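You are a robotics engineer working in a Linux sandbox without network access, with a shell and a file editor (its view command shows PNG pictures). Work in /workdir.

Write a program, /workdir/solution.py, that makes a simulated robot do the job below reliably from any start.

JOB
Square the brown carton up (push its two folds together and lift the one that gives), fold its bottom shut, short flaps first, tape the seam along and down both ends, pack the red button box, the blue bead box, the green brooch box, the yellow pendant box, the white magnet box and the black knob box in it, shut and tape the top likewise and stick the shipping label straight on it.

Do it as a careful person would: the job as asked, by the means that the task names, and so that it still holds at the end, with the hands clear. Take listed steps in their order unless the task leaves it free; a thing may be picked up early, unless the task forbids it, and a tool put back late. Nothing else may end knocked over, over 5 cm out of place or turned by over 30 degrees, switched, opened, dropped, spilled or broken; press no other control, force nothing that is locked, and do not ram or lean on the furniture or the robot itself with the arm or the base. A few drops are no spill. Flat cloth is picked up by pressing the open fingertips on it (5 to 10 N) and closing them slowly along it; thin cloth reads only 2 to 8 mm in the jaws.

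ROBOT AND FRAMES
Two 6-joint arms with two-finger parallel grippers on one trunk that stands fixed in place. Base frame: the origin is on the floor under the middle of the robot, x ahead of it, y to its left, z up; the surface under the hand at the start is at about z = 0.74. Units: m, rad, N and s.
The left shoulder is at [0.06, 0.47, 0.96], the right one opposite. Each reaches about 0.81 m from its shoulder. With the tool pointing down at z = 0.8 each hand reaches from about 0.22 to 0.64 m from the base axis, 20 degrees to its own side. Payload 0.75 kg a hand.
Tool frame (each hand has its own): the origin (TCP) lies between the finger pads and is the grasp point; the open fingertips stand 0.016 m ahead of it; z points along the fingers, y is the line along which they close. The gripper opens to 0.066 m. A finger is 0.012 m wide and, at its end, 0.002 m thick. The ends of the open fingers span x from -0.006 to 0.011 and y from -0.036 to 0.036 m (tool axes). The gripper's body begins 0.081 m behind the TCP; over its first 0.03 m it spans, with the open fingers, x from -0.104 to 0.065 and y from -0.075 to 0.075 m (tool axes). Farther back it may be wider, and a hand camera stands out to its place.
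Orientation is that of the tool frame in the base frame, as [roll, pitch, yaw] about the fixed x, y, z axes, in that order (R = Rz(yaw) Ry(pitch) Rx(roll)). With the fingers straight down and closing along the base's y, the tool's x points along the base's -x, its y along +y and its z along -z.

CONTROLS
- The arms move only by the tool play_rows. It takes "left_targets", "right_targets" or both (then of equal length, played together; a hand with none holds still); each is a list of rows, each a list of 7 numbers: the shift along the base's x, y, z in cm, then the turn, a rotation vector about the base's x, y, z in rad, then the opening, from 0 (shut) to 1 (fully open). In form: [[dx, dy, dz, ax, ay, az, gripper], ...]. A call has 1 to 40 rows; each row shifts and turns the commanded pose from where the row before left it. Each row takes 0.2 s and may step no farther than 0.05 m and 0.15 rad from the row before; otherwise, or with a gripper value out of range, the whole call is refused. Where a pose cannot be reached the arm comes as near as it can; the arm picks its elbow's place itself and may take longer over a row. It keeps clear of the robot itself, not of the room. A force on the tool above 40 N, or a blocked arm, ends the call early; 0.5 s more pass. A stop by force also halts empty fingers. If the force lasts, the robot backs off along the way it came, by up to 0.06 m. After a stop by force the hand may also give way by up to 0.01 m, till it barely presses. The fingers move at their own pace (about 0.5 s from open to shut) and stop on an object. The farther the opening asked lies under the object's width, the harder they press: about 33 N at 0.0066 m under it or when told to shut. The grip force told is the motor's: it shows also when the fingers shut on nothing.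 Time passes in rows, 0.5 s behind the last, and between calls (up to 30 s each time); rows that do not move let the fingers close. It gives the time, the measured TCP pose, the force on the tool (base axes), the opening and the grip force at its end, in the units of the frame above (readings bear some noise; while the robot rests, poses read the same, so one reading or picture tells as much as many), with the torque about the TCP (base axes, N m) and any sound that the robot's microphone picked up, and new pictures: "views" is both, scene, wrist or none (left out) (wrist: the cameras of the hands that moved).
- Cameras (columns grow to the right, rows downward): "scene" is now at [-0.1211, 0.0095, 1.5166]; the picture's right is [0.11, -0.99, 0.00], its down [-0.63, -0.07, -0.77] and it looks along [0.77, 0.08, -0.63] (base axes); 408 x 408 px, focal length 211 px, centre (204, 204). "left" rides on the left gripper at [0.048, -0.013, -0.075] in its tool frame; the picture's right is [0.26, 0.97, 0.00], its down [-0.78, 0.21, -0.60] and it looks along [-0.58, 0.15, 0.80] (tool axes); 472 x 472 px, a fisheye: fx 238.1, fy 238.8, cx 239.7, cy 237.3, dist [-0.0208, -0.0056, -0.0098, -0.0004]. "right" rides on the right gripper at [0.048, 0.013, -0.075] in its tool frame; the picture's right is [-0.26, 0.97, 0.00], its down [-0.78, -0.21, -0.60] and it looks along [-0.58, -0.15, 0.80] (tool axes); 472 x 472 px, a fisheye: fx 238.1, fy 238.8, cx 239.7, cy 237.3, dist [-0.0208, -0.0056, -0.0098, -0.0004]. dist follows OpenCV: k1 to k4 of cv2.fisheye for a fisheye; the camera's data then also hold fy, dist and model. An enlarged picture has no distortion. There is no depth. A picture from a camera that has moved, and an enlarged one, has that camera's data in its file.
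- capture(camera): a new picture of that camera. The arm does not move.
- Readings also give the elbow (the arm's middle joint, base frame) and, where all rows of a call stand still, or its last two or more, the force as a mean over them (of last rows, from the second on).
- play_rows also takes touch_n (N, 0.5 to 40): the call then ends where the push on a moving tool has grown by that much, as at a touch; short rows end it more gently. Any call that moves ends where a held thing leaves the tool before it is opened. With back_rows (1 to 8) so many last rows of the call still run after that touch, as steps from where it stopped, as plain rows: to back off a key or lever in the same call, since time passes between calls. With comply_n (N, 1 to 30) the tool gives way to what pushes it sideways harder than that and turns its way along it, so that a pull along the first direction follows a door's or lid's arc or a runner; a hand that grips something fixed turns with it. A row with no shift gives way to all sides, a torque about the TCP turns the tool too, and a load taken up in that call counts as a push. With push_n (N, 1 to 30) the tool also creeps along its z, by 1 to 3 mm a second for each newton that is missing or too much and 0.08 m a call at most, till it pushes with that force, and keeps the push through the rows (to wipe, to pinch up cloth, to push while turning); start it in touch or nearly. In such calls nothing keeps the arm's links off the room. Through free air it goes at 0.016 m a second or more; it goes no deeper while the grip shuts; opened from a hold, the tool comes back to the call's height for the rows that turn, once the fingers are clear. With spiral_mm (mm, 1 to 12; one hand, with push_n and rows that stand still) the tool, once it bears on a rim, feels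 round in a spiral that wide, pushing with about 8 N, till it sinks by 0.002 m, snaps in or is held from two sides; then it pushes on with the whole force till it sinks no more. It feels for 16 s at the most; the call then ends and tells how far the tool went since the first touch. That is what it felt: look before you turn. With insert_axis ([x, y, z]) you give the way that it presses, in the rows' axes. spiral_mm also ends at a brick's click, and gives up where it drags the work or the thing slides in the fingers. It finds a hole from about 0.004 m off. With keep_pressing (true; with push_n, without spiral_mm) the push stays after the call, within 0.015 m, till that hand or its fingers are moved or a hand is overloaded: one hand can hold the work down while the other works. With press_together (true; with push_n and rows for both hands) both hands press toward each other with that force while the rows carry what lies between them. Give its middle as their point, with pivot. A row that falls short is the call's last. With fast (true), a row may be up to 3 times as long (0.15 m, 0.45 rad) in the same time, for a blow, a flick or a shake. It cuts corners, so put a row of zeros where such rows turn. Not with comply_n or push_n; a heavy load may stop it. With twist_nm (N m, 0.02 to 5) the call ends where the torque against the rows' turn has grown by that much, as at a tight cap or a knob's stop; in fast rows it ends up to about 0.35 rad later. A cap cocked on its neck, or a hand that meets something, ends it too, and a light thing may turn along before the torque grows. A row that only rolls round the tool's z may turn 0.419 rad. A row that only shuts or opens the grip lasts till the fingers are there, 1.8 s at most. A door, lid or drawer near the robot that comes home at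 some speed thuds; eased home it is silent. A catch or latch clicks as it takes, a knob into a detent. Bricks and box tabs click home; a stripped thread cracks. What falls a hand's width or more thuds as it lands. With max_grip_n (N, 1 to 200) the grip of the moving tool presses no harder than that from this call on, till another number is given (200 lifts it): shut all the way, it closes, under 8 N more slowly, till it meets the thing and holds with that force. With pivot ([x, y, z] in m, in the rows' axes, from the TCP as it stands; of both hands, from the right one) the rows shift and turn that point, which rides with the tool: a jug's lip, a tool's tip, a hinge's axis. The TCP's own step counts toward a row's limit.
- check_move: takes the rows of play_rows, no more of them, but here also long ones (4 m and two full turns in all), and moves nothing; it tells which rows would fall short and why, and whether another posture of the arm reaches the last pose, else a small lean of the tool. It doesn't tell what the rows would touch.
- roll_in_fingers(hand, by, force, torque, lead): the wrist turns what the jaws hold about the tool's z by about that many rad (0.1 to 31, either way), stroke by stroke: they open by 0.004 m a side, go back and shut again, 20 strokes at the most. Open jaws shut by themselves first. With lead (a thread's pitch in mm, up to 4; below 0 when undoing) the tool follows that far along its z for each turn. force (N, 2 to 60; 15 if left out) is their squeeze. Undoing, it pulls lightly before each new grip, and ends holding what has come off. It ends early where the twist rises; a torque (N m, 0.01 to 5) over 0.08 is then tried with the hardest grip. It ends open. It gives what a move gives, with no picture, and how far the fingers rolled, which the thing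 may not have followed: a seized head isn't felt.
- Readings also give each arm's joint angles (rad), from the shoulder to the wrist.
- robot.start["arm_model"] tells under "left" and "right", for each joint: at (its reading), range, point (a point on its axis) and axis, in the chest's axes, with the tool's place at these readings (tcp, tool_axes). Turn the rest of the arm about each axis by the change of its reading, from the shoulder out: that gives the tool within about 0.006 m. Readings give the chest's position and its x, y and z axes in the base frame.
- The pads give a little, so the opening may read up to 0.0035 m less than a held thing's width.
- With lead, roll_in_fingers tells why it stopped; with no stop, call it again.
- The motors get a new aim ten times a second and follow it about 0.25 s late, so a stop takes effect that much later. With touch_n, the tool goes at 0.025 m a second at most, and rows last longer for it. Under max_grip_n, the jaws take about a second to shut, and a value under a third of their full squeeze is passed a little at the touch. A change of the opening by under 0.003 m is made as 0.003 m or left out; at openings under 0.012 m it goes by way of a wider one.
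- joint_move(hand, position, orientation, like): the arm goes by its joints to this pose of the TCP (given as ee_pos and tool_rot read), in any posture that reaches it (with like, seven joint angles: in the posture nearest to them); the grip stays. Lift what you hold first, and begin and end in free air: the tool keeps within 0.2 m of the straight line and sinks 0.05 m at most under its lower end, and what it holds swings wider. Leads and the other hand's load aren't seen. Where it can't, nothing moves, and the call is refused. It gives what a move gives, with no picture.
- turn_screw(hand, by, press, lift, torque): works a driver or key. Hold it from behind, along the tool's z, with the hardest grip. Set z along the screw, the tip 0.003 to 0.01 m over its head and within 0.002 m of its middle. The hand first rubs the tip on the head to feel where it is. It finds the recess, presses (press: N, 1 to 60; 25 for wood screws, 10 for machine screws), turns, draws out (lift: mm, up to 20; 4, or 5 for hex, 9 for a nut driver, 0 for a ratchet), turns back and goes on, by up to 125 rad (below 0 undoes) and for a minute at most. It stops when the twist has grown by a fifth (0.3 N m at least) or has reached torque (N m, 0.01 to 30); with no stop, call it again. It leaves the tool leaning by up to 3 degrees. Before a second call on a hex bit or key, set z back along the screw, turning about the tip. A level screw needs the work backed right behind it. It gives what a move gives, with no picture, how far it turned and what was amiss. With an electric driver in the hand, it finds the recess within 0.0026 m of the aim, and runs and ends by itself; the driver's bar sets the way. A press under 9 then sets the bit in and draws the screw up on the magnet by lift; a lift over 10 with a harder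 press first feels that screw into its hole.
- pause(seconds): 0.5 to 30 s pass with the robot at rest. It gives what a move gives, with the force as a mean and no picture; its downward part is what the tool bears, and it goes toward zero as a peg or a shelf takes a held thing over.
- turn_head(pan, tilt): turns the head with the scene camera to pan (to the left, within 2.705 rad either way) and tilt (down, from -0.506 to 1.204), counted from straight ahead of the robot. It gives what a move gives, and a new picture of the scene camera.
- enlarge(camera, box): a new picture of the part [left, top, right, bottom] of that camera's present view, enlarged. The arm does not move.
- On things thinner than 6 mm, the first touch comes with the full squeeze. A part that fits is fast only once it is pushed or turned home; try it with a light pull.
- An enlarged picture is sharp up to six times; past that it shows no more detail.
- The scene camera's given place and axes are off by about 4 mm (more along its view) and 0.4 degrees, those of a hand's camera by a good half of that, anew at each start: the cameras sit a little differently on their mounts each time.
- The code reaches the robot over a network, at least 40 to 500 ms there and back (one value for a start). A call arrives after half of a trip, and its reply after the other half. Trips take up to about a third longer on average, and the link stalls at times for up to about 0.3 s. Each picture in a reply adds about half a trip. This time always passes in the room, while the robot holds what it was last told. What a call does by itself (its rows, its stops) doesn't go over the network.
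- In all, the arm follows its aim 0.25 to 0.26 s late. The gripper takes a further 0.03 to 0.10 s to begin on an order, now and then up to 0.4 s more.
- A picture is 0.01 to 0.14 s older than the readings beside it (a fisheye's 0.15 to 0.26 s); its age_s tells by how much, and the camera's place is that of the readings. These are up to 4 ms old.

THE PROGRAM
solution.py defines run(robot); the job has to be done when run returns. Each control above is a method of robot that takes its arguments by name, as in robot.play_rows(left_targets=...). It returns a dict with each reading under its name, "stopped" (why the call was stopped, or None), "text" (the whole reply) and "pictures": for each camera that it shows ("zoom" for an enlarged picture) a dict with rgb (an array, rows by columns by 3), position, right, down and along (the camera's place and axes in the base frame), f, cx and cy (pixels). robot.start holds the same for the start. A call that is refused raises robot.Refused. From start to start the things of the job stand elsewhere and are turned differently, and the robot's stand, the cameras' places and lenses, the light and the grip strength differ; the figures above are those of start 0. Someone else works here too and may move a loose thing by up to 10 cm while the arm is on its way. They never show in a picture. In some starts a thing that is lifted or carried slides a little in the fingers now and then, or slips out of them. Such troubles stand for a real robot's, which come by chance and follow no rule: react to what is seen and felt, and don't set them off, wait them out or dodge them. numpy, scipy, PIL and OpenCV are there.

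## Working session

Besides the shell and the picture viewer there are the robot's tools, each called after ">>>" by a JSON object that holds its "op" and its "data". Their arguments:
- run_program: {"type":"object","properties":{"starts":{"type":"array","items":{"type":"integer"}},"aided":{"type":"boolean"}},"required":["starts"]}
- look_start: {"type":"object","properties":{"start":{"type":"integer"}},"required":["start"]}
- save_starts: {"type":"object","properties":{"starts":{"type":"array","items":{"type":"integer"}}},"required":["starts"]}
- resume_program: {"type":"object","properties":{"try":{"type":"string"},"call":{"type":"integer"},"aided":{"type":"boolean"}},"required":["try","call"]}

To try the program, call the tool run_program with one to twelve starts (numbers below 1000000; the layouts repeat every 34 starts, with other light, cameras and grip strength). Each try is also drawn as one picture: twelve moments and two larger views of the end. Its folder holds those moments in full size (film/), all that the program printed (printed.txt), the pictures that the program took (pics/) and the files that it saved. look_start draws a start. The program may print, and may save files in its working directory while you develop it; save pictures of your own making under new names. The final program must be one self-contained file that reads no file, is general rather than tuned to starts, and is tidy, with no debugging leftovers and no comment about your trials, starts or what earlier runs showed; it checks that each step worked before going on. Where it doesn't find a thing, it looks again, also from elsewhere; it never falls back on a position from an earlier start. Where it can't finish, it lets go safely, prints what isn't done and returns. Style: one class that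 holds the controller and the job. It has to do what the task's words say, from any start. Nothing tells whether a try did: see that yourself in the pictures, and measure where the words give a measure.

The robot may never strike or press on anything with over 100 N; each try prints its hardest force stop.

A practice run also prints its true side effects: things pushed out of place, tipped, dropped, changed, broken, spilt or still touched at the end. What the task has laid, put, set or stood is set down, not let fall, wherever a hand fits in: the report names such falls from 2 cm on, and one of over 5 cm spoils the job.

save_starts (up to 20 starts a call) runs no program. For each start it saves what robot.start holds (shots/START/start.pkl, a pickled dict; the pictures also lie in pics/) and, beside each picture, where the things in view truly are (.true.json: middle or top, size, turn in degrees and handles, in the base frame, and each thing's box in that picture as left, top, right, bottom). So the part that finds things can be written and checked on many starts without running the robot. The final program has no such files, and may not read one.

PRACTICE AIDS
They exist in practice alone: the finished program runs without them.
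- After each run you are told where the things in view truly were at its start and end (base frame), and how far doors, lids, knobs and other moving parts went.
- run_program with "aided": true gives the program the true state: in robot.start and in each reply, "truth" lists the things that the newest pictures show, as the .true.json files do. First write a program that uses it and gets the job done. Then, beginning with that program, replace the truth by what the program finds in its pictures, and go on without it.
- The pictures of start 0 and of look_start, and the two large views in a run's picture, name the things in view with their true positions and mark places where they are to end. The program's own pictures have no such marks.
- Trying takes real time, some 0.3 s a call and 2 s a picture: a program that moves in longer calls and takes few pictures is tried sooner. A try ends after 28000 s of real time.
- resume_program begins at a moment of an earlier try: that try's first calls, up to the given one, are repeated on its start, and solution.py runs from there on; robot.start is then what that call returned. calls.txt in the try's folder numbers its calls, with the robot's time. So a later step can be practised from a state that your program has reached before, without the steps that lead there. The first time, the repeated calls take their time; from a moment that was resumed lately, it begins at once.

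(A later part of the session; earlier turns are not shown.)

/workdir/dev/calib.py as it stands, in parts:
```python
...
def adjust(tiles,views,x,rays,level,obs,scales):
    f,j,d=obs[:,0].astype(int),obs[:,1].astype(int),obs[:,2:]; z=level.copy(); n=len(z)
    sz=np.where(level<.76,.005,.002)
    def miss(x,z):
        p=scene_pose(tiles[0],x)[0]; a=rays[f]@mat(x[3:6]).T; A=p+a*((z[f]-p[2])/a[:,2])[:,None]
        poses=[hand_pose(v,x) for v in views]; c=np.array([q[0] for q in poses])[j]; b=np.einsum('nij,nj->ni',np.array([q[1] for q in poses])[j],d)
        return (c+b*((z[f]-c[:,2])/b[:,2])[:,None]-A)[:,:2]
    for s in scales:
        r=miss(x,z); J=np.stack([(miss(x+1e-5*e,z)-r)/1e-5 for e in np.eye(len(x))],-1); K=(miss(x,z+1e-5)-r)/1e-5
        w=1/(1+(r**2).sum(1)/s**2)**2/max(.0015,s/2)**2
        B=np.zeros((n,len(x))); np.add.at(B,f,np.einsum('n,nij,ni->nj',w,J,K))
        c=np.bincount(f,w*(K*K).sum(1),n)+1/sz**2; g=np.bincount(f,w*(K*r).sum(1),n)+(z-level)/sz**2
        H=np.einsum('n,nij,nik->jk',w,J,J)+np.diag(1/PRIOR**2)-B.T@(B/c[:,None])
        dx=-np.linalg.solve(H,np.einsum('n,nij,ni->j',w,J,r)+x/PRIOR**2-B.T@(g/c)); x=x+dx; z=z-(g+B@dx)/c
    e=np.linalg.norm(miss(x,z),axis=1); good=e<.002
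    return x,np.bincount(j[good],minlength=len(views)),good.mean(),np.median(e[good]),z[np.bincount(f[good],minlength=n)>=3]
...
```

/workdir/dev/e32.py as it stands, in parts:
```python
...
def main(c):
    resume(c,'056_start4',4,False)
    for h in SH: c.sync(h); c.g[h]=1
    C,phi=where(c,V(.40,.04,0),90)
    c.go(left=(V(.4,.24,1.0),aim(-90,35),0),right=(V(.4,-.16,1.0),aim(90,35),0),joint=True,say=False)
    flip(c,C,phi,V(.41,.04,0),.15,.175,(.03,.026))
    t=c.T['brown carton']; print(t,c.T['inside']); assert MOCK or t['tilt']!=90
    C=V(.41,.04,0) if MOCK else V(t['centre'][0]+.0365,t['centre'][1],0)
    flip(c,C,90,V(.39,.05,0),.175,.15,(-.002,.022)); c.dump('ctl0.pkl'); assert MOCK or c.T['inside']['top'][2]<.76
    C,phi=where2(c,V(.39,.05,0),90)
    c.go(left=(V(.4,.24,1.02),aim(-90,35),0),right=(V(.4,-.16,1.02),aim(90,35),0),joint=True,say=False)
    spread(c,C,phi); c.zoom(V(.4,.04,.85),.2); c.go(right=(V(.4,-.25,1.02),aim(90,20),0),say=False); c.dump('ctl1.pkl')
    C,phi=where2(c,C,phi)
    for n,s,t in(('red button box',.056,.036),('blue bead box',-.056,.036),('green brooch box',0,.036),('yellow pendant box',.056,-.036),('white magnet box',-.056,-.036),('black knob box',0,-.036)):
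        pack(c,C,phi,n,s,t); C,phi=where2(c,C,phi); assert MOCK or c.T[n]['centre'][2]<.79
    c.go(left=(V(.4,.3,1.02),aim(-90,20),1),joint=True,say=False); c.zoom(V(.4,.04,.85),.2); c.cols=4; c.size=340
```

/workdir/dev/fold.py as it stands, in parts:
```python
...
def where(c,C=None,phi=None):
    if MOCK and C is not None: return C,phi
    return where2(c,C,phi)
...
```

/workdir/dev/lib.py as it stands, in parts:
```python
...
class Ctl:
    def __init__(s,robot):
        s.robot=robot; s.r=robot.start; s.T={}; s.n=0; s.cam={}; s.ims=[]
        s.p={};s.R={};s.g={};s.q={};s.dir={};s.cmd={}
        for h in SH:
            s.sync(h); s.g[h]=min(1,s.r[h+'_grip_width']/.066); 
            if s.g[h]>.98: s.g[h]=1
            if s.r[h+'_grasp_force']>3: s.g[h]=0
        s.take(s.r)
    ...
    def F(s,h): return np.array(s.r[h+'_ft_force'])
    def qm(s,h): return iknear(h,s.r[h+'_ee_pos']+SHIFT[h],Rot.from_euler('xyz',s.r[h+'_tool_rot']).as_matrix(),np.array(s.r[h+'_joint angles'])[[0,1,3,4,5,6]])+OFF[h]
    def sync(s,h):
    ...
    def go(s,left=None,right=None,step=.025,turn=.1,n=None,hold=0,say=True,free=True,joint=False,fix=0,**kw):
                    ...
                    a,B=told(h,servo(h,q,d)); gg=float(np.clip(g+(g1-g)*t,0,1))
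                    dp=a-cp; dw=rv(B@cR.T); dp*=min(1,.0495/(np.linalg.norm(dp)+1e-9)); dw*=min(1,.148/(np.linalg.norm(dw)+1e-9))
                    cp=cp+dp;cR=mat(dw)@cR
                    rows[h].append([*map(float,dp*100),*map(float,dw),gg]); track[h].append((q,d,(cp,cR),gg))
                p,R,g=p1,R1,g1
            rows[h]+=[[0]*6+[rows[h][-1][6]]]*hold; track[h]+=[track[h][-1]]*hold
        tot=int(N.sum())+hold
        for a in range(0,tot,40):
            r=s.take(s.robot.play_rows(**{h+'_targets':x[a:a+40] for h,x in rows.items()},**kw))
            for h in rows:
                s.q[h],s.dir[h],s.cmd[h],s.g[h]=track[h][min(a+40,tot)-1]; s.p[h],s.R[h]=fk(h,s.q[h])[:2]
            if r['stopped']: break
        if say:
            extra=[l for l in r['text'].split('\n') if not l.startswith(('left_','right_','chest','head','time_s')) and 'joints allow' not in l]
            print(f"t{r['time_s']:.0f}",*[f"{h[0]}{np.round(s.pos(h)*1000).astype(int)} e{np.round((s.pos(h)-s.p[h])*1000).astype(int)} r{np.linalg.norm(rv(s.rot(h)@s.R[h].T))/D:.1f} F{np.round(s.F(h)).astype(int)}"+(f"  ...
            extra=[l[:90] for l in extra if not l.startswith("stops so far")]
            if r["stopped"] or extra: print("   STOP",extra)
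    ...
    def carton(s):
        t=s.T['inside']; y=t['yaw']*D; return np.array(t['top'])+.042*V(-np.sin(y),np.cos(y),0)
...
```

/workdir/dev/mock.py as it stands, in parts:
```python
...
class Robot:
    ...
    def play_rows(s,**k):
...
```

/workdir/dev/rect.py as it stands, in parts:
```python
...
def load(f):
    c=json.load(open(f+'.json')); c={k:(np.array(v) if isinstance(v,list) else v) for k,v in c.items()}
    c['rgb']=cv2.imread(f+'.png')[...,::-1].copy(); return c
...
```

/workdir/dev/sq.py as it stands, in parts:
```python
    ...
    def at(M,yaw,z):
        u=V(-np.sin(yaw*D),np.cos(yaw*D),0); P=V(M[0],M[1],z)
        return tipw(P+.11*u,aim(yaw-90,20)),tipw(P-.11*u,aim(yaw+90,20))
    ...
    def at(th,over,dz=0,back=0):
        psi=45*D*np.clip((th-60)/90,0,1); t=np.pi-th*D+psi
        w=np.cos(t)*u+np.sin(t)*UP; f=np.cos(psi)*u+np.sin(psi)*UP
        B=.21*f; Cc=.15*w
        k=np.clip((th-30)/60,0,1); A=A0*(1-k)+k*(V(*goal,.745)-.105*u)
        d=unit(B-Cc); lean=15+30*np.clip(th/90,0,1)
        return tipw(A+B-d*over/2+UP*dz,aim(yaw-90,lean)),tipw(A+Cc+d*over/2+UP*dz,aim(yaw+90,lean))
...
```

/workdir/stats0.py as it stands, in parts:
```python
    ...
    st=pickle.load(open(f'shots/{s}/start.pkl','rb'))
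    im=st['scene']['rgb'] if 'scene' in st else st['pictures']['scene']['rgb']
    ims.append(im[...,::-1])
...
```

```bash
mkdir -p /workdir/src && cd /workdir && cat > src/a_base.py <<'E'
"""Squares up a flat carton, tapes its bottom, packs six boxes, tapes its top and labels it.

Lengths are in metres, joint angles in radians and all other angles in degrees.
A waypoint is (position, axes, opening), where None keeps what the hand has.
A block is (centre, axes, half sizes); things and arms are modelled as lists of blocks.
The carton's length lies along u, at the heading phi; v is level and points to the right of u.
"""
from itertools import product
from types import SimpleNamespace

import cv2
import numpy as np
from scipy.spatial.transform import Rotation

LEFT, RIGHT = 'left', 'right'
SIDE = {LEFT: 1, RIGHT: -1}
UP = np.array([0.0, 0.0, 1.0])

TABLE, BOARD, FEEDER = 0.74, 0.752, 0.827
LENGTH, WIDTH, HEIGHT, FLAP, CARD = 0.21, 0.15, 0.096, 0.075, 0.004
LYING, INVERTED, UPRIGHT = 'lying', 'inverted', 'upright'
RIM = {INVERTED: 0.912, UPRIGHT: 0.839}
NEAR_FLAP, LEFT_FLAP, FAR_FLAP, RIGHT_FLAP = range(4)
BOXES = ('red button box', 'blue bead box', 'green brooch box',
         'yellow pendant box', 'white magnet box', 'black knob box')
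BOX_HALF = np.array([0.026, 0.026, 0.017])
LABEL_HALF = np.array([0.057, 0.038, 0.0003])
# Places on the tape gun: x runs toward its nose and z up, as it lies on its board.
GUN_GRIP = np.array([-0.038, -0.017, -0.011])
GUN_ROLL = np.array([0.035, 0.0075, 0.0])
GUN_ROLLER = np.array([0.141, -0.051, 0.0])
GUN_HALF_HEIGHT = 0.029


# ---------------------------------------------------------------- geometry

def vec(*parts):
    return np.array(parts, float)


def norm(a):
    return np.linalg.norm(a, axis=-1)


def unit(a):
    return a / (norm(a)[..., None] + 1e-12)


def sin(angle):
    return np.sin(np.radians(angle))


def cos(angle):
    return np.cos(np.radians(angle))


def wrap(angle, period=360):
    return (angle + period / 2) % period - period / 2


def rot_y(angle):
    c, s = cos(angle), sin(angle)
    return np.array([[c, 0, s], [0, 1, 0], [-s, 0, c]])


def rot_z(angle):
    c, s = cos(angle), sin(angle)
    return np.array([[c, -s, 0], [s, c, 0], [0, 0, 1]])


def turn_of(matrix):
    return Rotation.from_matrix(matrix).as_rotvec()


def turned(rotation_vector):
    return Rotation.from_rotvec(rotation_vector).as_matrix()


def level_axes(phi):
    return vec(cos(phi), sin(phi), 0), vec(sin(phi), -cos(phi), 0)


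def aim(heading, lean, roll=0):
    """Axes of a tool whose fingers lean from straight down toward a heading."""
    return rot_z(heading) @ rot_y(180 - lean) @ rot_z(roll)


def tip(point, axes, opening):
    """Waypoint that puts the middle of the fingertips at a point."""
    return point - 0.016 * axes[:, 2], axes, opening


def tip_corner(point, axes):
    """Waypoint that puts the leading corners of the open fingertips at a point."""
    return point - axes @ vec(-0.006, 0, 0.016), axes, 1


def block(low, high):
    low, high = vec(*low), vec(*high)
    return (low + high) / 2, np.eye(3), np.abs(high - low) / 2


def placed(blocks, origin, axes):
    return [(origin + axes @ centre, axes @ own, half) for centre, own, half in blocks]


def stacked(blocks):
    return [np.array(part) for part in zip(*blocks)]


def skin(blocks, spacing=0.025):
    """Points spread over blocks."""
    points = []
    for centre, axes, half in blocks:
        steps = [np.linspace(-h, h, int(2 * h / spacing) + 2) for h in half]
        points.append(centre + np.stack(np.meshgrid(*steps), -1).reshape(-1, 3) @ axes.T)
    return np.vstack(points)


def clearance(points, blocks):
    centres, axes, halves = stacked(blocks)
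    local = (points[None] - centres[:, None]) @ axes
    return norm(np.maximum(np.abs(local) - halves[:, None], 0)).min()


# ---------------------------------------------------------------- the things

ROOM = [block((0.25, -0.9, 0.6), (1.0, 0.9, TABLE)),
        block((-0.2, -0.7, 0.6), (0.2, 0.7, 0.83)),
        block((0.66, -0.35, TABLE), (0.8, 0.45, 1.0))]


def changed(thing, **changes):
    return SimpleNamespace(**{**vars(thing), **changes})


def carton_blocks(carton):
    """The four walls, the four flaps of the end that is worked on, and those of the other end."""
    u, v = level_axes(carton.phi)
    if carton.stance == LYING:
        across, end, height = UP, -v, TABLE + CARD + WIDTH / 2 * sin(carton.theta)
    else:
        across, end, height = v, UP, RIM[carton.stance] - HEIGHT / 2
    middle = carton.centre + height * UP
    slant = sin(carton.theta) * across - cos(carton.theta) * u
    facing = cos(carton.theta) * across + sin(carton.theta) * u
    sides = [(-WIDTH / 2 * slant, u, -across), (LENGTH / 2 * u, slant, facing),
             (WIDTH / 2 * slant, u, across), (-LENGTH / 2 * u, slant, -facing)]
    blocks = [(middle + place + CARD / 2 * out, np.c_[along, end, out],
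               vec(WIDTH if i % 2 else LENGTH, HEIGHT, CARD) / 2)
              for i, (place, along, out) in enumerate(sides)]
    for way, angles in ((end, carton.flaps), (-end, [90 * (carton.stance == UPRIGHT)] * 4)):
        for i, ((place, along, out), angle) in enumerate(zip(sides, angles)):
            hinge = middle + place + CARD / 2 * out + (HEIGHT / 2 - i % 2 * CARD) * way
            reach, face = cos(angle) * way - sin(angle) * out, cos(angle) * out + sin(angle) * way
            blocks.append((hinge + FLAP / 2 * reach, np.c_[along, reach, face],
                           vec(WIDTH - 0.01 if i % 2 else LENGTH, FLAP, CARD) / 2))
    return blocks


def box_blocks(box):
    return [(box.centre, rot_z(box.phi), BOX_HALF)]


def label_blocks(label):
    return [(label.centre, rot_z(label.phi), LABEL_HALF)]


def feeder_blocks(label):
    body = block((-0.033, -0.06, BOARD - FEEDER), (0.087, 0.06, -0.001))
    return placed([body], label.centre, rot_z(label.phi))


def gun_blocks(origin, axes):
    """The handle, the roll and the nose."""
    return placed([block((-0.1535, -0.028, -0.016), (-0.024, -0.006, 0.016)),
                   block((-0.02, -0.048, -0.029), (0.09, 0.063, 0.029)),
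                   block((0.09, -0.063, -0.029), (0.153, -0.02, 0.029))], origin, axes)


# ---------------------------------------------------------------- the arms

JOINT_LOW = vec(-3.054, -1.815, 0.035, -3.054, -1.8326, -3.054)
JOINT_HIGH = vec(3.054, 1.2217, 3.1067, 3.054, 2.199, 3.054)
UPPER_ARM, FOREARM, HAND = vec(0.0596, 0, 0.3), 0.3, 0.2
HAND_BLOCKS = [block((-0.028, -0.078, -0.1), (0.028, 0.078, -0.075)),
               block((0.028, -0.025, -0.095), (0.065, 0.025, -0.07)),
               block((-0.118, -0.026, -0.14), (-0.065, 0.026, -0.093)),
               block((-0.065, -0.015, -0.14), (0, 0.015, -0.11)),
               block((-0.03, -0.03, -0.2), (0.03, 0.03, -0.1))]


def linkage(arm, q):
    """The tool's position and axes, the elbow, the wrist and the forearm's axes."""
    a = np.degrees(q) * vec(-arm.side, 1, 1, -arm.side, 1, -arm.side)
    upper = rot_z(a[0]) @ rot_y(a[1])
    elbow = arm.shoulder + upper @ UPPER_ARM
    fore = upper @ rot_y(a[2]) @ rot_z(a[3])
    wrist = elbow + FOREARM * fore[:, 2]
    tool = fore @ rot_y(a[4]) @ rot_z(a[5])
    return wrist + HAND * tool[:, 2], tool, elbow, wrist, fore


def forward(arm, q):
    return linkage(arm, q)[:2]


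def inverse(arm, position, axes, near=None):
    """Joint angles of a pose, those closest to `near` if it is given; None if out of reach."""
    wrist = position - HAND * axes[:, 2] - arm.shoulder
    upper, crook = norm(UPPER_ARM), np.arctan2(UPPER_ARM[0], UPPER_ARM[2])
    stretch = (wrist @ wrist - upper ** 2 - FOREARM ** 2) / (2 * upper * FOREARM)
    if abs(stretch) > 1:
        return None
    bend, pan = np.arccos(stretch), np.arctan2(wrist[1], wrist[0])
    pitch = np.arctan2(norm(wrist[:2]), wrist[2]) - np.arctan2(FOREARM * np.sin(bend), upper + FOREARM * stretch)
    m = (rot_z(np.degrees(pan)) @ rot_y(np.degrees(pitch + bend))).T @ axes
    q = vec(-arm.side * pan, pitch - crook, bend + crook, -arm.side * np.arctan2(m[1, 2], m[0, 2]),
            np.arccos(np.clip(m[2, 2], -1, 1)), -arm.side * np.arctan2(m[2, 1], -m[2, 0]))
    if near is not None:
        twins = [near + wrap(t - near, 2 * np.pi) for t in (q, q * vec(1, 1, 1, 1, -1, 1) + np.pi * vec(0, 0, 0, 1, 0, 1))]
        q = min(twins, key=lambda t: np.abs(t - near).sum())
    return q


def in_range(q):
    return q is not None and bool(np.all(q > JOINT_LOW) and np.all(q < JOINT_HIGH))


def command_for(arm, q, drift):
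    """The pose to order so that the soft joints, last moved the way of `drift`, come to rest at q."""
    _, tool, elbow, wrist, fore = linkage(arm, q)
    level = rot_z(np.degrees(-arm.side * q[0]))[:, 1]
    axles = np.array([0 * UP, level, level, -arm.side * fore[:, 2], fore[:, 1], -arm.side * tool[:, 2]])

    def moment(lever):
        return axles @ vec(-lever[1], lever[0], 0)

    upper = moment(elbow - arm.shoulder) * vec(0, 1, 0, 0, 0, 0)
    lower = moment(wrist - elbow) * vec(0, 1, 1, 0, 0, 0)
    own = 25.4 * upper + 17.8 * lower + moment(tool @ vec(-0.15, 0, 1.1))
    gun = arm.laden * (upper + lower + moment(tool @ vec(0.04, -0.018, 0.235)))
    friction = vec(3.7, 8.4, 6.2, 2.7, 4.6, 4.2) + vec(0, 1.3, 0.6, 2.7, 0.5, 0) * np.abs(own + 4 * gun)
    sag = vec(0, 2.4, 1.1, 6.6, 2.5, 68) * own + vec(0, 17.3, 8.7, 110, 38, 540) * gun
    return forward(arm, q + (drift * friction - sag) / 1000 - arm.offset)


def hand_blocks(opening):
    """The gripper in its own frame; each finger is three blocks that taper toward the tip."""
    fingers = [block((-wide, s * 0.033 * opening, back), (wide, s * (0.033 * opening + thick), front))
               for s in (1, -1)
               for wide, thick, back, front in ((0.008, 0.006, -0.006, 0.016), (0.017, 0.014, -0.03, -0.006),
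                                                (0.027, 0.024, -0.075, -0.03))]
    return HAND_BLOCKS + fingers


def arm_blocks(arm, q, opening, load=()):
    position, tool, elbow, wrist, fore = linkage(arm, q)
    forearm = ((elbow + wrist) / 2, fore, vec(0.025, 0.04, FOREARM / 2 + 0.025))
    return placed(hand_blocks(opening) + list(load), position, tool) + [forearm]


E
python3 - <<'E'
import pickle
d=pickle.load(open('/workdir/runs/039_start4/cal.pkl','rb'))
for p in (d['head'],d['scene'][0],d['views'][0]['pic']):
    print({k:(v.shape if k=='rgb' else v) for k,v in p.items()})
for s in (2,10,14,16):
    d=pickle.load(open(f'/workdir/runs/039_start{s}/cal.pkl','rb')); print(s,d['head']['rgb'].shape,d['head']['f'],d['scene'][0]['rgb'].shape,d['scene'][0]['f'],d['views'][0]['pic']['rgb'].shape,d['truth'].get('red tape gun'))
E
grep -h "STOP" runs/*/printed.txt | cut -c1-150 | sed 's/row [0-9]*/row N/' | sort | uniq -c | sort -rn | head -20
```

```text
{'position': array([-1.2790e-01, -1.0000e-04,  1.5032e+00]), 'right': array([-0.0023, -1.    ,  0.    ]), 'down': array([-0.7495,  0.0018, -0.662 ]), 'along': array([ 0.662 , -0.0015, -0.7495]), 'f': 192.2, 'cx': 204.0, 'cy': 204.0, 'age_s': 0.055, 'rgb': (408, 408, 3)}
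{'position': array([-1.2790e-01, -1.0000e-04,  1.5031e+00]), 'right': array([-0.0023, -1.    ,  0.    ]), 'down': array([-0.7496,  0.0017, -0.6619]), 'along': array([ 0.6619, -0.0015, -0.7496]), 'f': 1074.4, 'cx': 681.9, 'cy': 139.7, 'age_s': 0.045, 'rgb': (408, 408, 3)}
{'position': array([0.2324, 0.2008, 0.9935]), 'right': array([0.2389, 0.9103, 0.3381]), 'down': array([ 0.668 , -0.4067,  0.6233]), 'along': array([ 0.7049,  0.0769, -0.7052]), 'f': 238.1, 'cx': 239.7, 'cy': 237.3, 'fy': 238.8, 'dist': array([-0.0208, -0.0056, -0.0098, -0.0004]), 'model': 'fisheye', 'age_s': 0.187, 'rgb': (472, 472, 3)}
2 (408, 408, 3) 157.7 (408, 408, 3) 1072.2 (472, 472, 3) {'name': 'red tape gun', 'centre': [0.408, -0.324, 0.781], 'size': [0.307, 0.125, 0.058], 'yaw': 3.0, 'tilt': 0, 'foot_top_z': [0.752, 0.81], 'handles': [[0.315, -0.347, 0.781]]}
10 (408, 408, 3) 177.5 (408, 408, 3) 1081.1 (472, 472, 3) {'name': 'red tape gun', 'centre': [0.449, -0.267, 0.781], 'size': [0.307, 0.125, 0.058], 'yaw': 2.0, 'tilt': 0, 'foot_top_z': [0.752, 0.81], 'handles': [[0.356, -0.287, 0.781]]}
14 (408, 408, 3) 196.2 (408, 408, 3) 1081.7 (472, 472, 3) {'name': 'red tape gun', 'centre': [0.469, -0.32, 0.781], 'size': [0.307, 0.125, 0.058], 'yaw': 0.0, 'tilt': 0, 'foot_top_z': [0.752, 0.81], 'handles': [[0.376, -0.337, 0.781]]}
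16 (408, 408, 3) 211.7 (408, 408, 3) 1079.6 (472, 472, 3) None
      6    STOP ['heard: rip']
      6    STOP None ['stops so far: 1, the hardest at 40 N']
      4    STOP ['stopped in row N (left hand): the force on the tool passed its limit at 40 N (the readings']
      3    STOP None ['stops so far: 1, the hardest at 42 N']
      2    STOP ['heard: snap']
      1    STOP stopped in row N (right hand): the force on the tool passed its limit at 40 N (the readings are from after the stop); the commanded pose is no
      1    STOP ['stopped in row N (right hand): the force on the tool passed its limit at 50 N (the reading']
      1    STOP ['stopped in row N (right hand): the force on the tool passed its limit at 42 N (the readin']
      1    STOP ['stopped in row N (right hand): the force on the tool passed its limit at 40 N (the reading']
      1    STOP ['stopped in row N (right hand): the arm was blocked; the commanded pose is now the measured']
      1    STOP ['stopped in row N (left hand): the force on the tool passed its limit at 53 N (the reading']
      1    STOP ['stopped in row N (left hand): the force on the tool passed its limit at 48 N (the readings']
      1    STOP ['stopped in row N (left hand): the force on the tool passed its limit at 45 N (the readings']
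      1    STOP ['stopped in row N (left hand): the force on the tool passed its limit at 43 N (the readings']
      1    STOP ['stopped in row N (left hand): the arm was blocked; the commanded pose is now the measured ']
      1    STOP ['stopped in row N (left hand): the arm was blocked (hand on something outside); the comman']
      1    STOP ['right hand out of reach, approached as far as the arm can: row N (row 1: the arm would mee']
      1    STOP ["left hand out of reach, approached as far as the arm can: row N (row 12: the arm can't ta"]
      1    STOP None ['right hand out of reach, approached as far as the arm can: row N (row 9: joint 4 at its end (1 is at the shoulder); short by 0.021 m an
      1    STOP None ['right hand out of reach, approached as far as the arm can: row N (row 9: joint 4 at its end (1 is at the shoulder); short by 0.008 m an
```

```bash
cd /workdir && cat > src/b_calib.py <<'E'
# ---------------------------------------------------------------- cameras

def as_view(picture):
    """A picture with its camera: the axes' columns are the picture's right, down and along."""
    return SimpleNamespace(
        rgb=np.ascontiguousarray(picture['rgb']), position=np.array(picture['position']),
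        axes=np.c_[picture['right'], picture['down'], picture['along']],
        focal=vec(picture['f'], picture.get('fy', picture['f'])),
        centre=vec(picture['cx'], picture['cy']) - 0.5,
        fisheye=picture['dist'] if picture.get('model') == 'fisheye' else None)


def project(view, points):
    """Pixel places of points, and whether the picture covers them."""
    local = (points - view.position) @ view.axes
    if view.fisheye is None:
        flat = local[..., :2] / np.maximum(local[..., 2:], 1e-6)
    else:
        radius = norm(local[..., :2])[..., None] + 1e-12
        angle = np.arctan2(radius, local[..., 2:])
        flat = local[..., :2] / radius * angle * np.polyval([*view.fisheye[::-1], 1], angle ** 2)
    pixels = view.centre + view.focal * flat
    inside = (pixels > 1).all(-1) & (pixels < np.array(view.rgb.shape[1::-1]) - 2).all(-1)
    return pixels, inside & (local[..., 2] > 0.55 * norm(local))


# ---------------------------------------------------------------- calibration
# The errors sought are the scene camera's shift and turn and, for each arm, six joint offsets,
# the shift of its shoulder and the shift and turn of its camera. They are found by making the
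# hand cameras agree with the scene camera on where the marks on the table and its things lie.

ERROR_SPREAD = np.r_[[0.005] * 3, [0.007] * 3, np.tile(np.r_[
    [0.015, 0.01, 0.01, 0.04, 0.02, 0.02], [0.004, 0.004, 0.0015], [0.002] * 3, [0.004] * 3], 2)]
ARM_ERRORS = {LEFT: slice(6, 21), RIGHT: slice(21, 36)}
# Left hand poses (x, y, z, heading, lean, roll) that spread the joints widely; the right hand mirrors them.
SURVEY_POSES = [(0.29, 0.21, 0.93, -120, -20, -90), (0.46, 0.18, 0.93, -20, -20, -80),
                (0.49, 0.33, 0.93, -90, 50, 140), (0.37, 0.36, 0.97, -40, 60, 140),
                (0.30, 0.20, 0.94, -80, 40, -100), (0.44, 0.25, 0.95, -150, 50, -100),
                (0.49, 0.24, 0.95, 50, 60, -140), (0.46, 0.19, 0.94, 10, 60, -130)]
MAP_STEP, MAP_CORNER, MAP_SHAPE, PATCH = 0.00125, vec(0.68, 0.6), (352, 960), 14


def true_scene_view(view, errors):
    return changed(view, position=view.position + errors[:3], axes=turned(errors[3:6]) @ view.axes)


def true_hand_view(view, errors):
    """The view's `arm` and `q` are the arm as drawn and its joint angles as read."""
    own = errors[ARM_ERRORS[view.hand]]
    (read, read_axes), (position, axes) = forward(view.arm, view.q), forward(view.arm, view.q + own[:6])
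    return changed(view, position=position + own[6:9] + axes @ ((view.position - read) @ read_axes + own[9:12]),
                   axes=axes @ turned(own[12:15]) @ read_axes.T @ view.axes)


def map_points(cells, level):
    return np.concatenate([MAP_CORNER - MAP_STEP * cells, np.full((*cells.shape[:-1], 1), level)], -1)


def top_down(view, points):
    """The fine texture of a view, laid on a level map, and where the view covers that map."""
    pixels, inside = project(view, points)
    image = cv2.remap(view.rgb, pixels.astype(np.float32), None, cv2.INTER_LINEAR).astype(np.float32)
    return cv2.GaussianBlur(image, (0, 0), 1.3) - cv2.GaussianBlur(image, (0, 0), 8), inside


def patch_shift(window, patch):
    """How far a patch lies from the middle of a window, or None if it isn't clearly there."""
    score = cv2.matchTemplate(window, patch, cv2.TM_CCOEFF_NORMED)
    a, b = np.unravel_index(score.argmax(), score.shape)
    if score[a, b] < 0.72 or min(a, b) == 0 or max(a, b) == len(score) - 1:
        return None
    before, after = vec(score[a - 1, b], score[a, b - 1]), vec(score[a + 1, b], score[a, b + 1])
    sharpness = 2 * score[a, b] - before - after
    if sharpness.min() < 0.01:
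        return None
    return vec(a, b) - len(score) // 2 + (after - before) / (2 * sharpness)


def match_marks(tiles, hand_views, errors, reach):
    """Marks as rays of the scene camera with their levels, and their sightings by the hands."""
    rays, levels, sightings = [], [], []
    for level in (0.746, BOARD + 2 * BOX_HALF[2], FEEDER):
        points = map_points(np.indices(MAP_SHAPE).transpose(1, 2, 0), level)
        mosaic, covered = np.zeros((*MAP_SHAPE, 3), np.float32), np.zeros(MAP_SHAPE, np.uint8)
        for tile in tiles:
            image, inside = top_down(true_scene_view(tile, errors), points)
            inside = cv2.erode(inside.astype(np.uint8), np.ones((9, 9))) > 0
            mosaic[inside], covered[inside] = image[inside], 1
        covered = cv2.erode(np.pad(covered[1:-1, 1:-1], 1), np.ones((2 * PATCH + 3,) * 2))
        marks = cv2.goodFeaturesToTrack(mosaic.mean(2), 260, 0.002, 12, mask=covered, blockSize=11)
        marks = marks[:, 0, ::-1].astype(int)
        for j, view in enumerate(true_hand_view(view, errors) for view in hand_views):
            image, inside = top_down(view, points)
            image = np.pad(image, ((reach, reach), (reach, reach), (0, 0)))
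            inside &= norm(points - view.position) < 2 * (view.position[2] - level)
            for i, (r, c) in enumerate(marks - PATCH):
                if inside[r + PATCH, c + PATCH]:
                    size, span = 2 * PATCH + 1, 2 * (PATCH + reach) + 1
                    shift = patch_shift(image[r:r + span, c:c + span], mosaic[r:r + size, c:c + size])
                    if shift is not None:
                        ray = (map_points(marks[i] + shift, level) - view.position) @ view.axes
                        sightings.append((len(rays) + i, j, *ray))
        rays += list((map_points(marks, level) - tiles[0].position - errors[:3]) @ turned(errors[3:6]))
        levels += [level] * len(marks)
    return np.array(rays), np.array(levels), np.array(sightings).reshape(-1, 5)


def adjust_errors(tiles, hand_views, errors, reach, tolerances):
    """Robust least squares over the errors and the marks' heights; also counts each view's good marks."""
    rays, levels, sightings = match_marks(tiles, hand_views, errors, reach)
    mark, seen_in = sightings[:, :2].astype(int).T
    heights, height_spread = levels.copy(), np.where(levels < BOARD, 0.005, 0.002)

    def misses(errors, heights):
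        views = [true_hand_view(view, errors) for view in hand_views]
        hand_rays = np.einsum('nij,nj->ni', np.array([view.axes for view in views])[seen_in], sightings[:, 2:])
        hits = [origin + ray * ((heights[mark] - origin[..., 2]) / ray[:, 2])[:, None] for origin, ray in (
            (np.array([view.position for view in views])[seen_in], hand_rays),
            (tiles[0].position + errors[:3], rays[mark] @ turned(errors[3:6]).T))]
        return (hits[0] - hits[1])[:, :2]

    for tolerance in tolerances:
        miss = misses(errors, heights)
        by_error = np.stack([(misses(errors + 1e-5 * e, heights) - miss) / 1e-5 for e in np.eye(len(errors))], -1)
        by_height = (misses(errors, heights + 1e-5) - miss) / 1e-5
        weight = ((1 + (norm(miss) / tolerance) ** 2) * max(0.0015, tolerance / 2)) ** -2
        cross = np.zeros((len(levels), len(errors)))
        np.add.at(cross, mark, np.einsum('n,nij,ni->nj', weight, by_error, by_height))
        firmness = np.bincount(mark, weight * norm(by_height) ** 2, len(levels)) + height_spread ** -2
        pull = (np.bincount(mark, weight * (by_height * miss).sum(1), len(levels))
                + (heights - levels) / height_spread ** 2)
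        normal = (np.einsum('n,nij,nik->jk', weight, by_error, by_error) + np.diag(ERROR_SPREAD ** -2)
                  - cross.T @ (cross / firmness[:, None]))
        step = -np.linalg.solve(normal, np.einsum('n,nij,ni->j', weight, by_error, miss)
                                + errors / ERROR_SPREAD ** 2 - cross.T @ (pull / firmness))
        errors, heights = errors + step, heights - (pull + cross @ step) / firmness
    good = norm(misses(errors, heights)) < 0.002
    return errors, np.bincount(seen_in[good], minlength=len(hand_views))


E
cat > src/d_ctl.py <<'E'
# ---------------------------------------------------------------- the controller and the job

class CartonPacker:
    """Moves the arms, keeps track of the things and does the job; a step that fails raises RuntimeError."""

    def __init__(self, robot):
        self.robot, self.reading = robot, robot.start
        self.errors = np.zeros(len(ERROR_SPREAD))
        self.drawn = {hand: SimpleNamespace(side=side, shoulder=vec(0.06, 0.47 * side, 0.96))
                      for hand, side in SIDE.items()}
        self.arms = {hand: changed(arm, offset=np.zeros(6), opening=1.0, laden=False, load=[])
                     for hand, arm in self.drawn.items()}
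        for hand in SIDE:
            self.take_over(hand)
        self.heard = ''
        self.head = self.spot = self.carton = self.gun = self.held_gun = self.label = None
        self.boxes = {}

    # ------------------------------------------------------------ moving

    def read_joints(self, hand):
        """Joint angles as read; the pose tells them more finely than their own readings do."""
        coarse = np.array(self.reading[hand + '_joint angles'])[[0, 1, 3, 4, 5, 6]]
        axes = Rotation.from_euler('xyz', self.reading[hand + '_tool_rot']).as_matrix()
        fine = inverse(self.drawn[hand], np.array(self.reading[hand + '_ee_pos']), axes, coarse)
        return coarse if fine is None else fine

    def joints(self, hand):
        return self.read_joints(hand) + self.arms[hand].offset

    def pose(self, hand):
        return forward(self.arms[hand], self.joints(hand))

    def width(self, hand):
        return self.reading[hand + '_grip_width']

    def take_over(self, hand):
        """Go on from where the hand is, as the robot does at the start and after a stop."""
        arm = self.arms[hand]
        arm.q, arm.drift = self.joints(hand), np.zeros(6)
        arm.position, arm.axes = forward(arm, arm.q)
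        arm.command = command_for(arm, arm.q, arm.drift)

    def play(self, paths, touching=(), **options):
        """Run a list of (joint angles, opening) for each hand. What a hand in free air is left
        short of its goal is added to its next move; a touching hand keeps pressing instead."""
        for first in range(0, max(map(len, paths.values())), 40):
            rows = {hand + '_targets': [self.next_row(self.arms[hand], *step) for step in path[first:first + 40]]
                    for hand, path in paths.items()}
            self.reading = self.robot.play_rows(**rows, **options)
            self.heard += ' '.join(line for line in self.reading['text'].split('\n') if 'heard' in line)
            if self.reading['stopped']:
                for hand in paths:
                    self.take_over(hand)
                raise RuntimeError(self.reading['stopped'])
        for hand in paths:
            arm = self.arms[hand]
            arm.position, arm.axes = forward(arm, arm.q)
            if hand not in touching:
                arm.q = self.joints(hand)
                arm.command = command_for(arm, arm.q, arm.drift)

    @staticmethod
    def next_row(arm, q, opening):
        arm.drift = np.clip(arm.drift + (q - arm.q) / 0.002, -1, 1)
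        arm.q, arm.opening = q, float(np.clip(opening, 0, 1))
        position, axes = command_for(arm, q, arm.drift)
        shift, turn = position - arm.command[0], turn_of(axes @ arm.command[1].T)
        shift, turn = shift / max(1, norm(shift) / 0.0495), turn / max(1, norm(turn) / 0.148)
        arm.command = arm.command[0] + shift, turned(turn) @ arm.command[1]
        return [*map(float, 100 * shift), *map(float, turn), arm.opening]

    def move(self, left=None, right=None, step=0.025, turn=0.09, hold=0, touching=(), **options):
        """Move the hands in step along straight lines, each to one waypoint or through a list of them."""
        routes = {hand: route if isinstance(route, list) else [route]
                  for hand, route in ((LEFT, left), (RIGHT, right)) if route is not None}
        last = {hand: (arm.position, arm.axes, arm.opening) for hand, arm in self.arms.items()}
        paths = {hand: [(self.arms[hand].q, None)] for hand in routes}
        for i in range(max(map(len, routes.values()))):
            goals = {hand: [old if new is None else new for new, old in zip(route[min(i, len(route) - 1)], last[hand])]
                     for hand, route in routes.items()}
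            legs = {hand: (goal[0] - last[hand][0], turn_of(goal[1] @ last[hand][1].T), goal[2] - last[hand][2])
                    for hand, goal in goals.items()}
            count = max(int(max(norm(shift) / step, norm(swing) / turn)) + 1 for shift, swing, _ in legs.values())
            for (hand, (shift, swing, widening)), t in product(legs.items(), np.arange(1, count + 1) / count):
                position, axes, opening = last[hand]
                q = inverse(self.arms[hand], position + t * shift, turned(t * swing) @ axes, paths[hand][-1][0])
                if not in_range(q):
                    raise RuntimeError(f'the {hand} hand cannot reach {goals[hand][0].round(2)}')
                paths[hand].append((q, opening + t * widening))
            last = goals
        self.play({hand: path[1:] + hold * path[-1:] for hand, path in paths.items()}, touching, **options)

    def push(self, left=None, right=None, step=0.012, **options):
        self.move(left, right, step=step, touching=tuple(SIDE), **options)

    def move_both(self, pairs, **options):
        self.move(*map(list, zip(*pairs)), **options)

    def push_both(self, pairs, **options):
        self.push(*map(list, zip(*pairs)), **options)

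    def arrive(self, left=None, right=None, **options):
        """Move through free air, then take up what the hands are left short."""
        self.move(left, right, **options)
        short = {hand: (None, None, None) for hand, goal in ((LEFT, left), (RIGHT, right))
                 if goal is not None and norm(self.pose(hand)[0] - self.arms[hand].position) > 0.002}
        if short:
            self.move(**short, hold=1)

    def grip(self, hand, opening, force=200):
        self.push(**{hand: (None, None, opening)}, hold=2 if opening else 4, max_grip_n=force)

    def withdraw(self, hand, opening, distance=0.07):
        """Let go and draw back along the fingers."""
        arm = self.arms[hand]
        self.grip(hand, opening)
        self.move(**{hand: (arm.position - distance * arm.axes[:, 2], None, None)})

    def obstacles(self):
        blocks = ROOM + [part for box in self.boxes.values() for part in box_blocks(box)]
        if self.carton:
            blocks += carton_blocks(self.carton)
        if self.label:
            blocks += feeder_blocks(self.label)
        if self.gun and not self.held_gun:
            blocks += gun_blocks(self.gun.centre, rot_z(self.gun.phi))
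        return blocks

    def room_at(self, postures, obstacles):
        """How far the arms named are from the things and from the other arm at these joint angles."""
        bodies = {hand: arm_blocks(arm, postures.get(hand, arm.q), arm.opening, arm.load)
                  for hand, arm in self.arms.items()}
        return min(clearance(skin(bodies[hand]), obstacles + bodies[RIGHT if hand == LEFT else LEFT])
                   for hand in postures)

    def travel(self, left=None, right=None):
        """Go to far waypoints by the joints, on the most direct of a few routes that keeps clear."""
        goals = {hand: goal for hand, goal in ((LEFT, left), (RIGHT, right)) if goal is not None}
        starts = {hand: forward(self.arms[hand], self.arms[hand].q) for hand in goals}
        obstacles = self.obstacles()

        def postures(poses, lift=0.0, aside=0.0):
            return {hand: inverse(self.arms[hand], pose[0] + vec(0, aside * SIDE[hand], lift), pose[1])
                    for hand, pose in poses.items()}

        def steps(stops):
            for a, b in zip(stops, stops[1:]):
                poses = [[forward(self.arms[hand], q) for q in np.linspace(a[hand], b[hand], 9)] for hand in goals]
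                count = 1 + int(8 * max(max(norm(m[0] - n[0]) / 0.04, norm(turn_of(m[1] @ n[1].T)) / 0.135)
                                        for line in poses for m, n in zip(line, line[1:])))
                for t in np.arange(1, count + 1) / count:
                    yield {hand: a[hand] + t * (b[hand] - a[hand]) for hand in goals}

        first, final = {hand: self.arms[hand].q for hand in goals}, postures(goals)
        if not all(map(in_range, final.values())):
            raise RuntimeError('a hand cannot reach its place')
        wanted = min(0.02, self.room_at(first, obstacles), self.room_at(final, obstacles)) * 0.9
        detours = [[]]
        for way in ((0.05,), (0.1,), (0.05, 0.08), (0.16,), (0.12, 0.1)):
            out, back = postures(starts, *way), postures(goals, *way)
            detours += [[back], [out], [out, back]]
        routes = []
        for detour in detours:
            if all(in_range(q) for stop in detour for q in stop.values()):
                route = list(steps([first, *detour, final]))
                routes.append((min(self.room_at(stop, obstacles) for stop in route), route))
                if routes[-1][0] >= wanted:
                    break
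        route = max(routes, key=lambda entry: entry[0])[1]
        self.play({hand: [(stop[hand], self.arms[hand].opening if goal[2] is None else goal[2]) for stop in route]
                   for hand, goal in goals.items()})

    def step_aside(self, *hands):
        """Take hands to the sides of the carton, out of the way of the view on it."""
        self.travel(**{hand: (vec(0.38, self.spot[1] + 0.26 * SIDE[hand], 1.02), aim(-60 * SIDE[hand], 20), None)
                       for hand in hands})

    def park(self, *hands):
        """Take hands off the table, out of the way of the view on all of it."""
        self.travel(**{hand: (vec(0.22, 0.56 * SIDE[hand], 1.03), aim(20 * SIDE[hand], 0), None) for hand in hands})

    # ------------------------------------------------------------ looking

    def scene_view(self, point, radius):
        """An enlarged picture of what lies within a radius of a point."""
        size = len(self.head.rgb)
        half = int(min(radius / norm(point - self.head.position) * self.head.focal[0], size / 2))
        column, row = np.clip(project(self.head, point)[0], half, size - half).astype(int).tolist()
        reply = self.robot.enlarge(camera='scene', box=[column - half, row - half, column + half, row + half])
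        return true_scene_view(as_view(reply['pictures']['zoom']), self.errors)

    def hand_view(self, hand):
        view = as_view(self.robot.capture(camera=hand)['pictures'][hand])
        return true_hand_view(changed(view, hand=hand, arm=self.drawn[hand], q=self.read_joints(hand)), self.errors)

    def calibrate(self):
        self.park(LEFT, RIGHT)
        self.head = as_view(self.robot.turn_head(pan=0, tilt=0.85)['pictures']['scene'])
        hand_views = []
        for shift in (0.05, 0.0):
            tiles = [self.scene_view(vec(0.46, y, TABLE), 0.2) for y in (0.42, 0.14, -0.14, -0.42)]
            for x, y, z, heading, lean, roll in SURVEY_POSES:
                self.travel(*[(vec(x, s * y + shift, z), aim(s * heading, lean, s * roll), 1) for s in (1, -1)])
                self.reading = self.robot.pause(seconds=0.5)
                hand_views += [self.hand_view(hand) for hand in SIDE]
            self.park(LEFT, RIGHT)
            errors, _ = adjust_errors(tiles, hand_views, self.errors, 20, (0.02, 0.012, 0.008, 0.005, 0.003))
            errors, marks = adjust_errors(tiles, hand_views, errors, 6, (0.004, 0.003, 0.002, 0.0015, 0.0015))
            if np.all((marks.reshape(-1, 2) >= 10).sum(0) >= 6):
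                break
        else:
            raise RuntimeError('the cameras do not agree on the table')
        self.errors = errors
        for hand, arm in self.arms.items():
            own = errors[ARM_ERRORS[hand]]
            arm.offset, arm.shoulder, arm.q = own[:6], arm.shoulder + own[6:9], arm.q + own[:6]
            arm.position, arm.axes = forward(arm, arm.q)
            arm.command = command_for(arm, arm.q, arm.drift)

E
```

```text
(no output)
```

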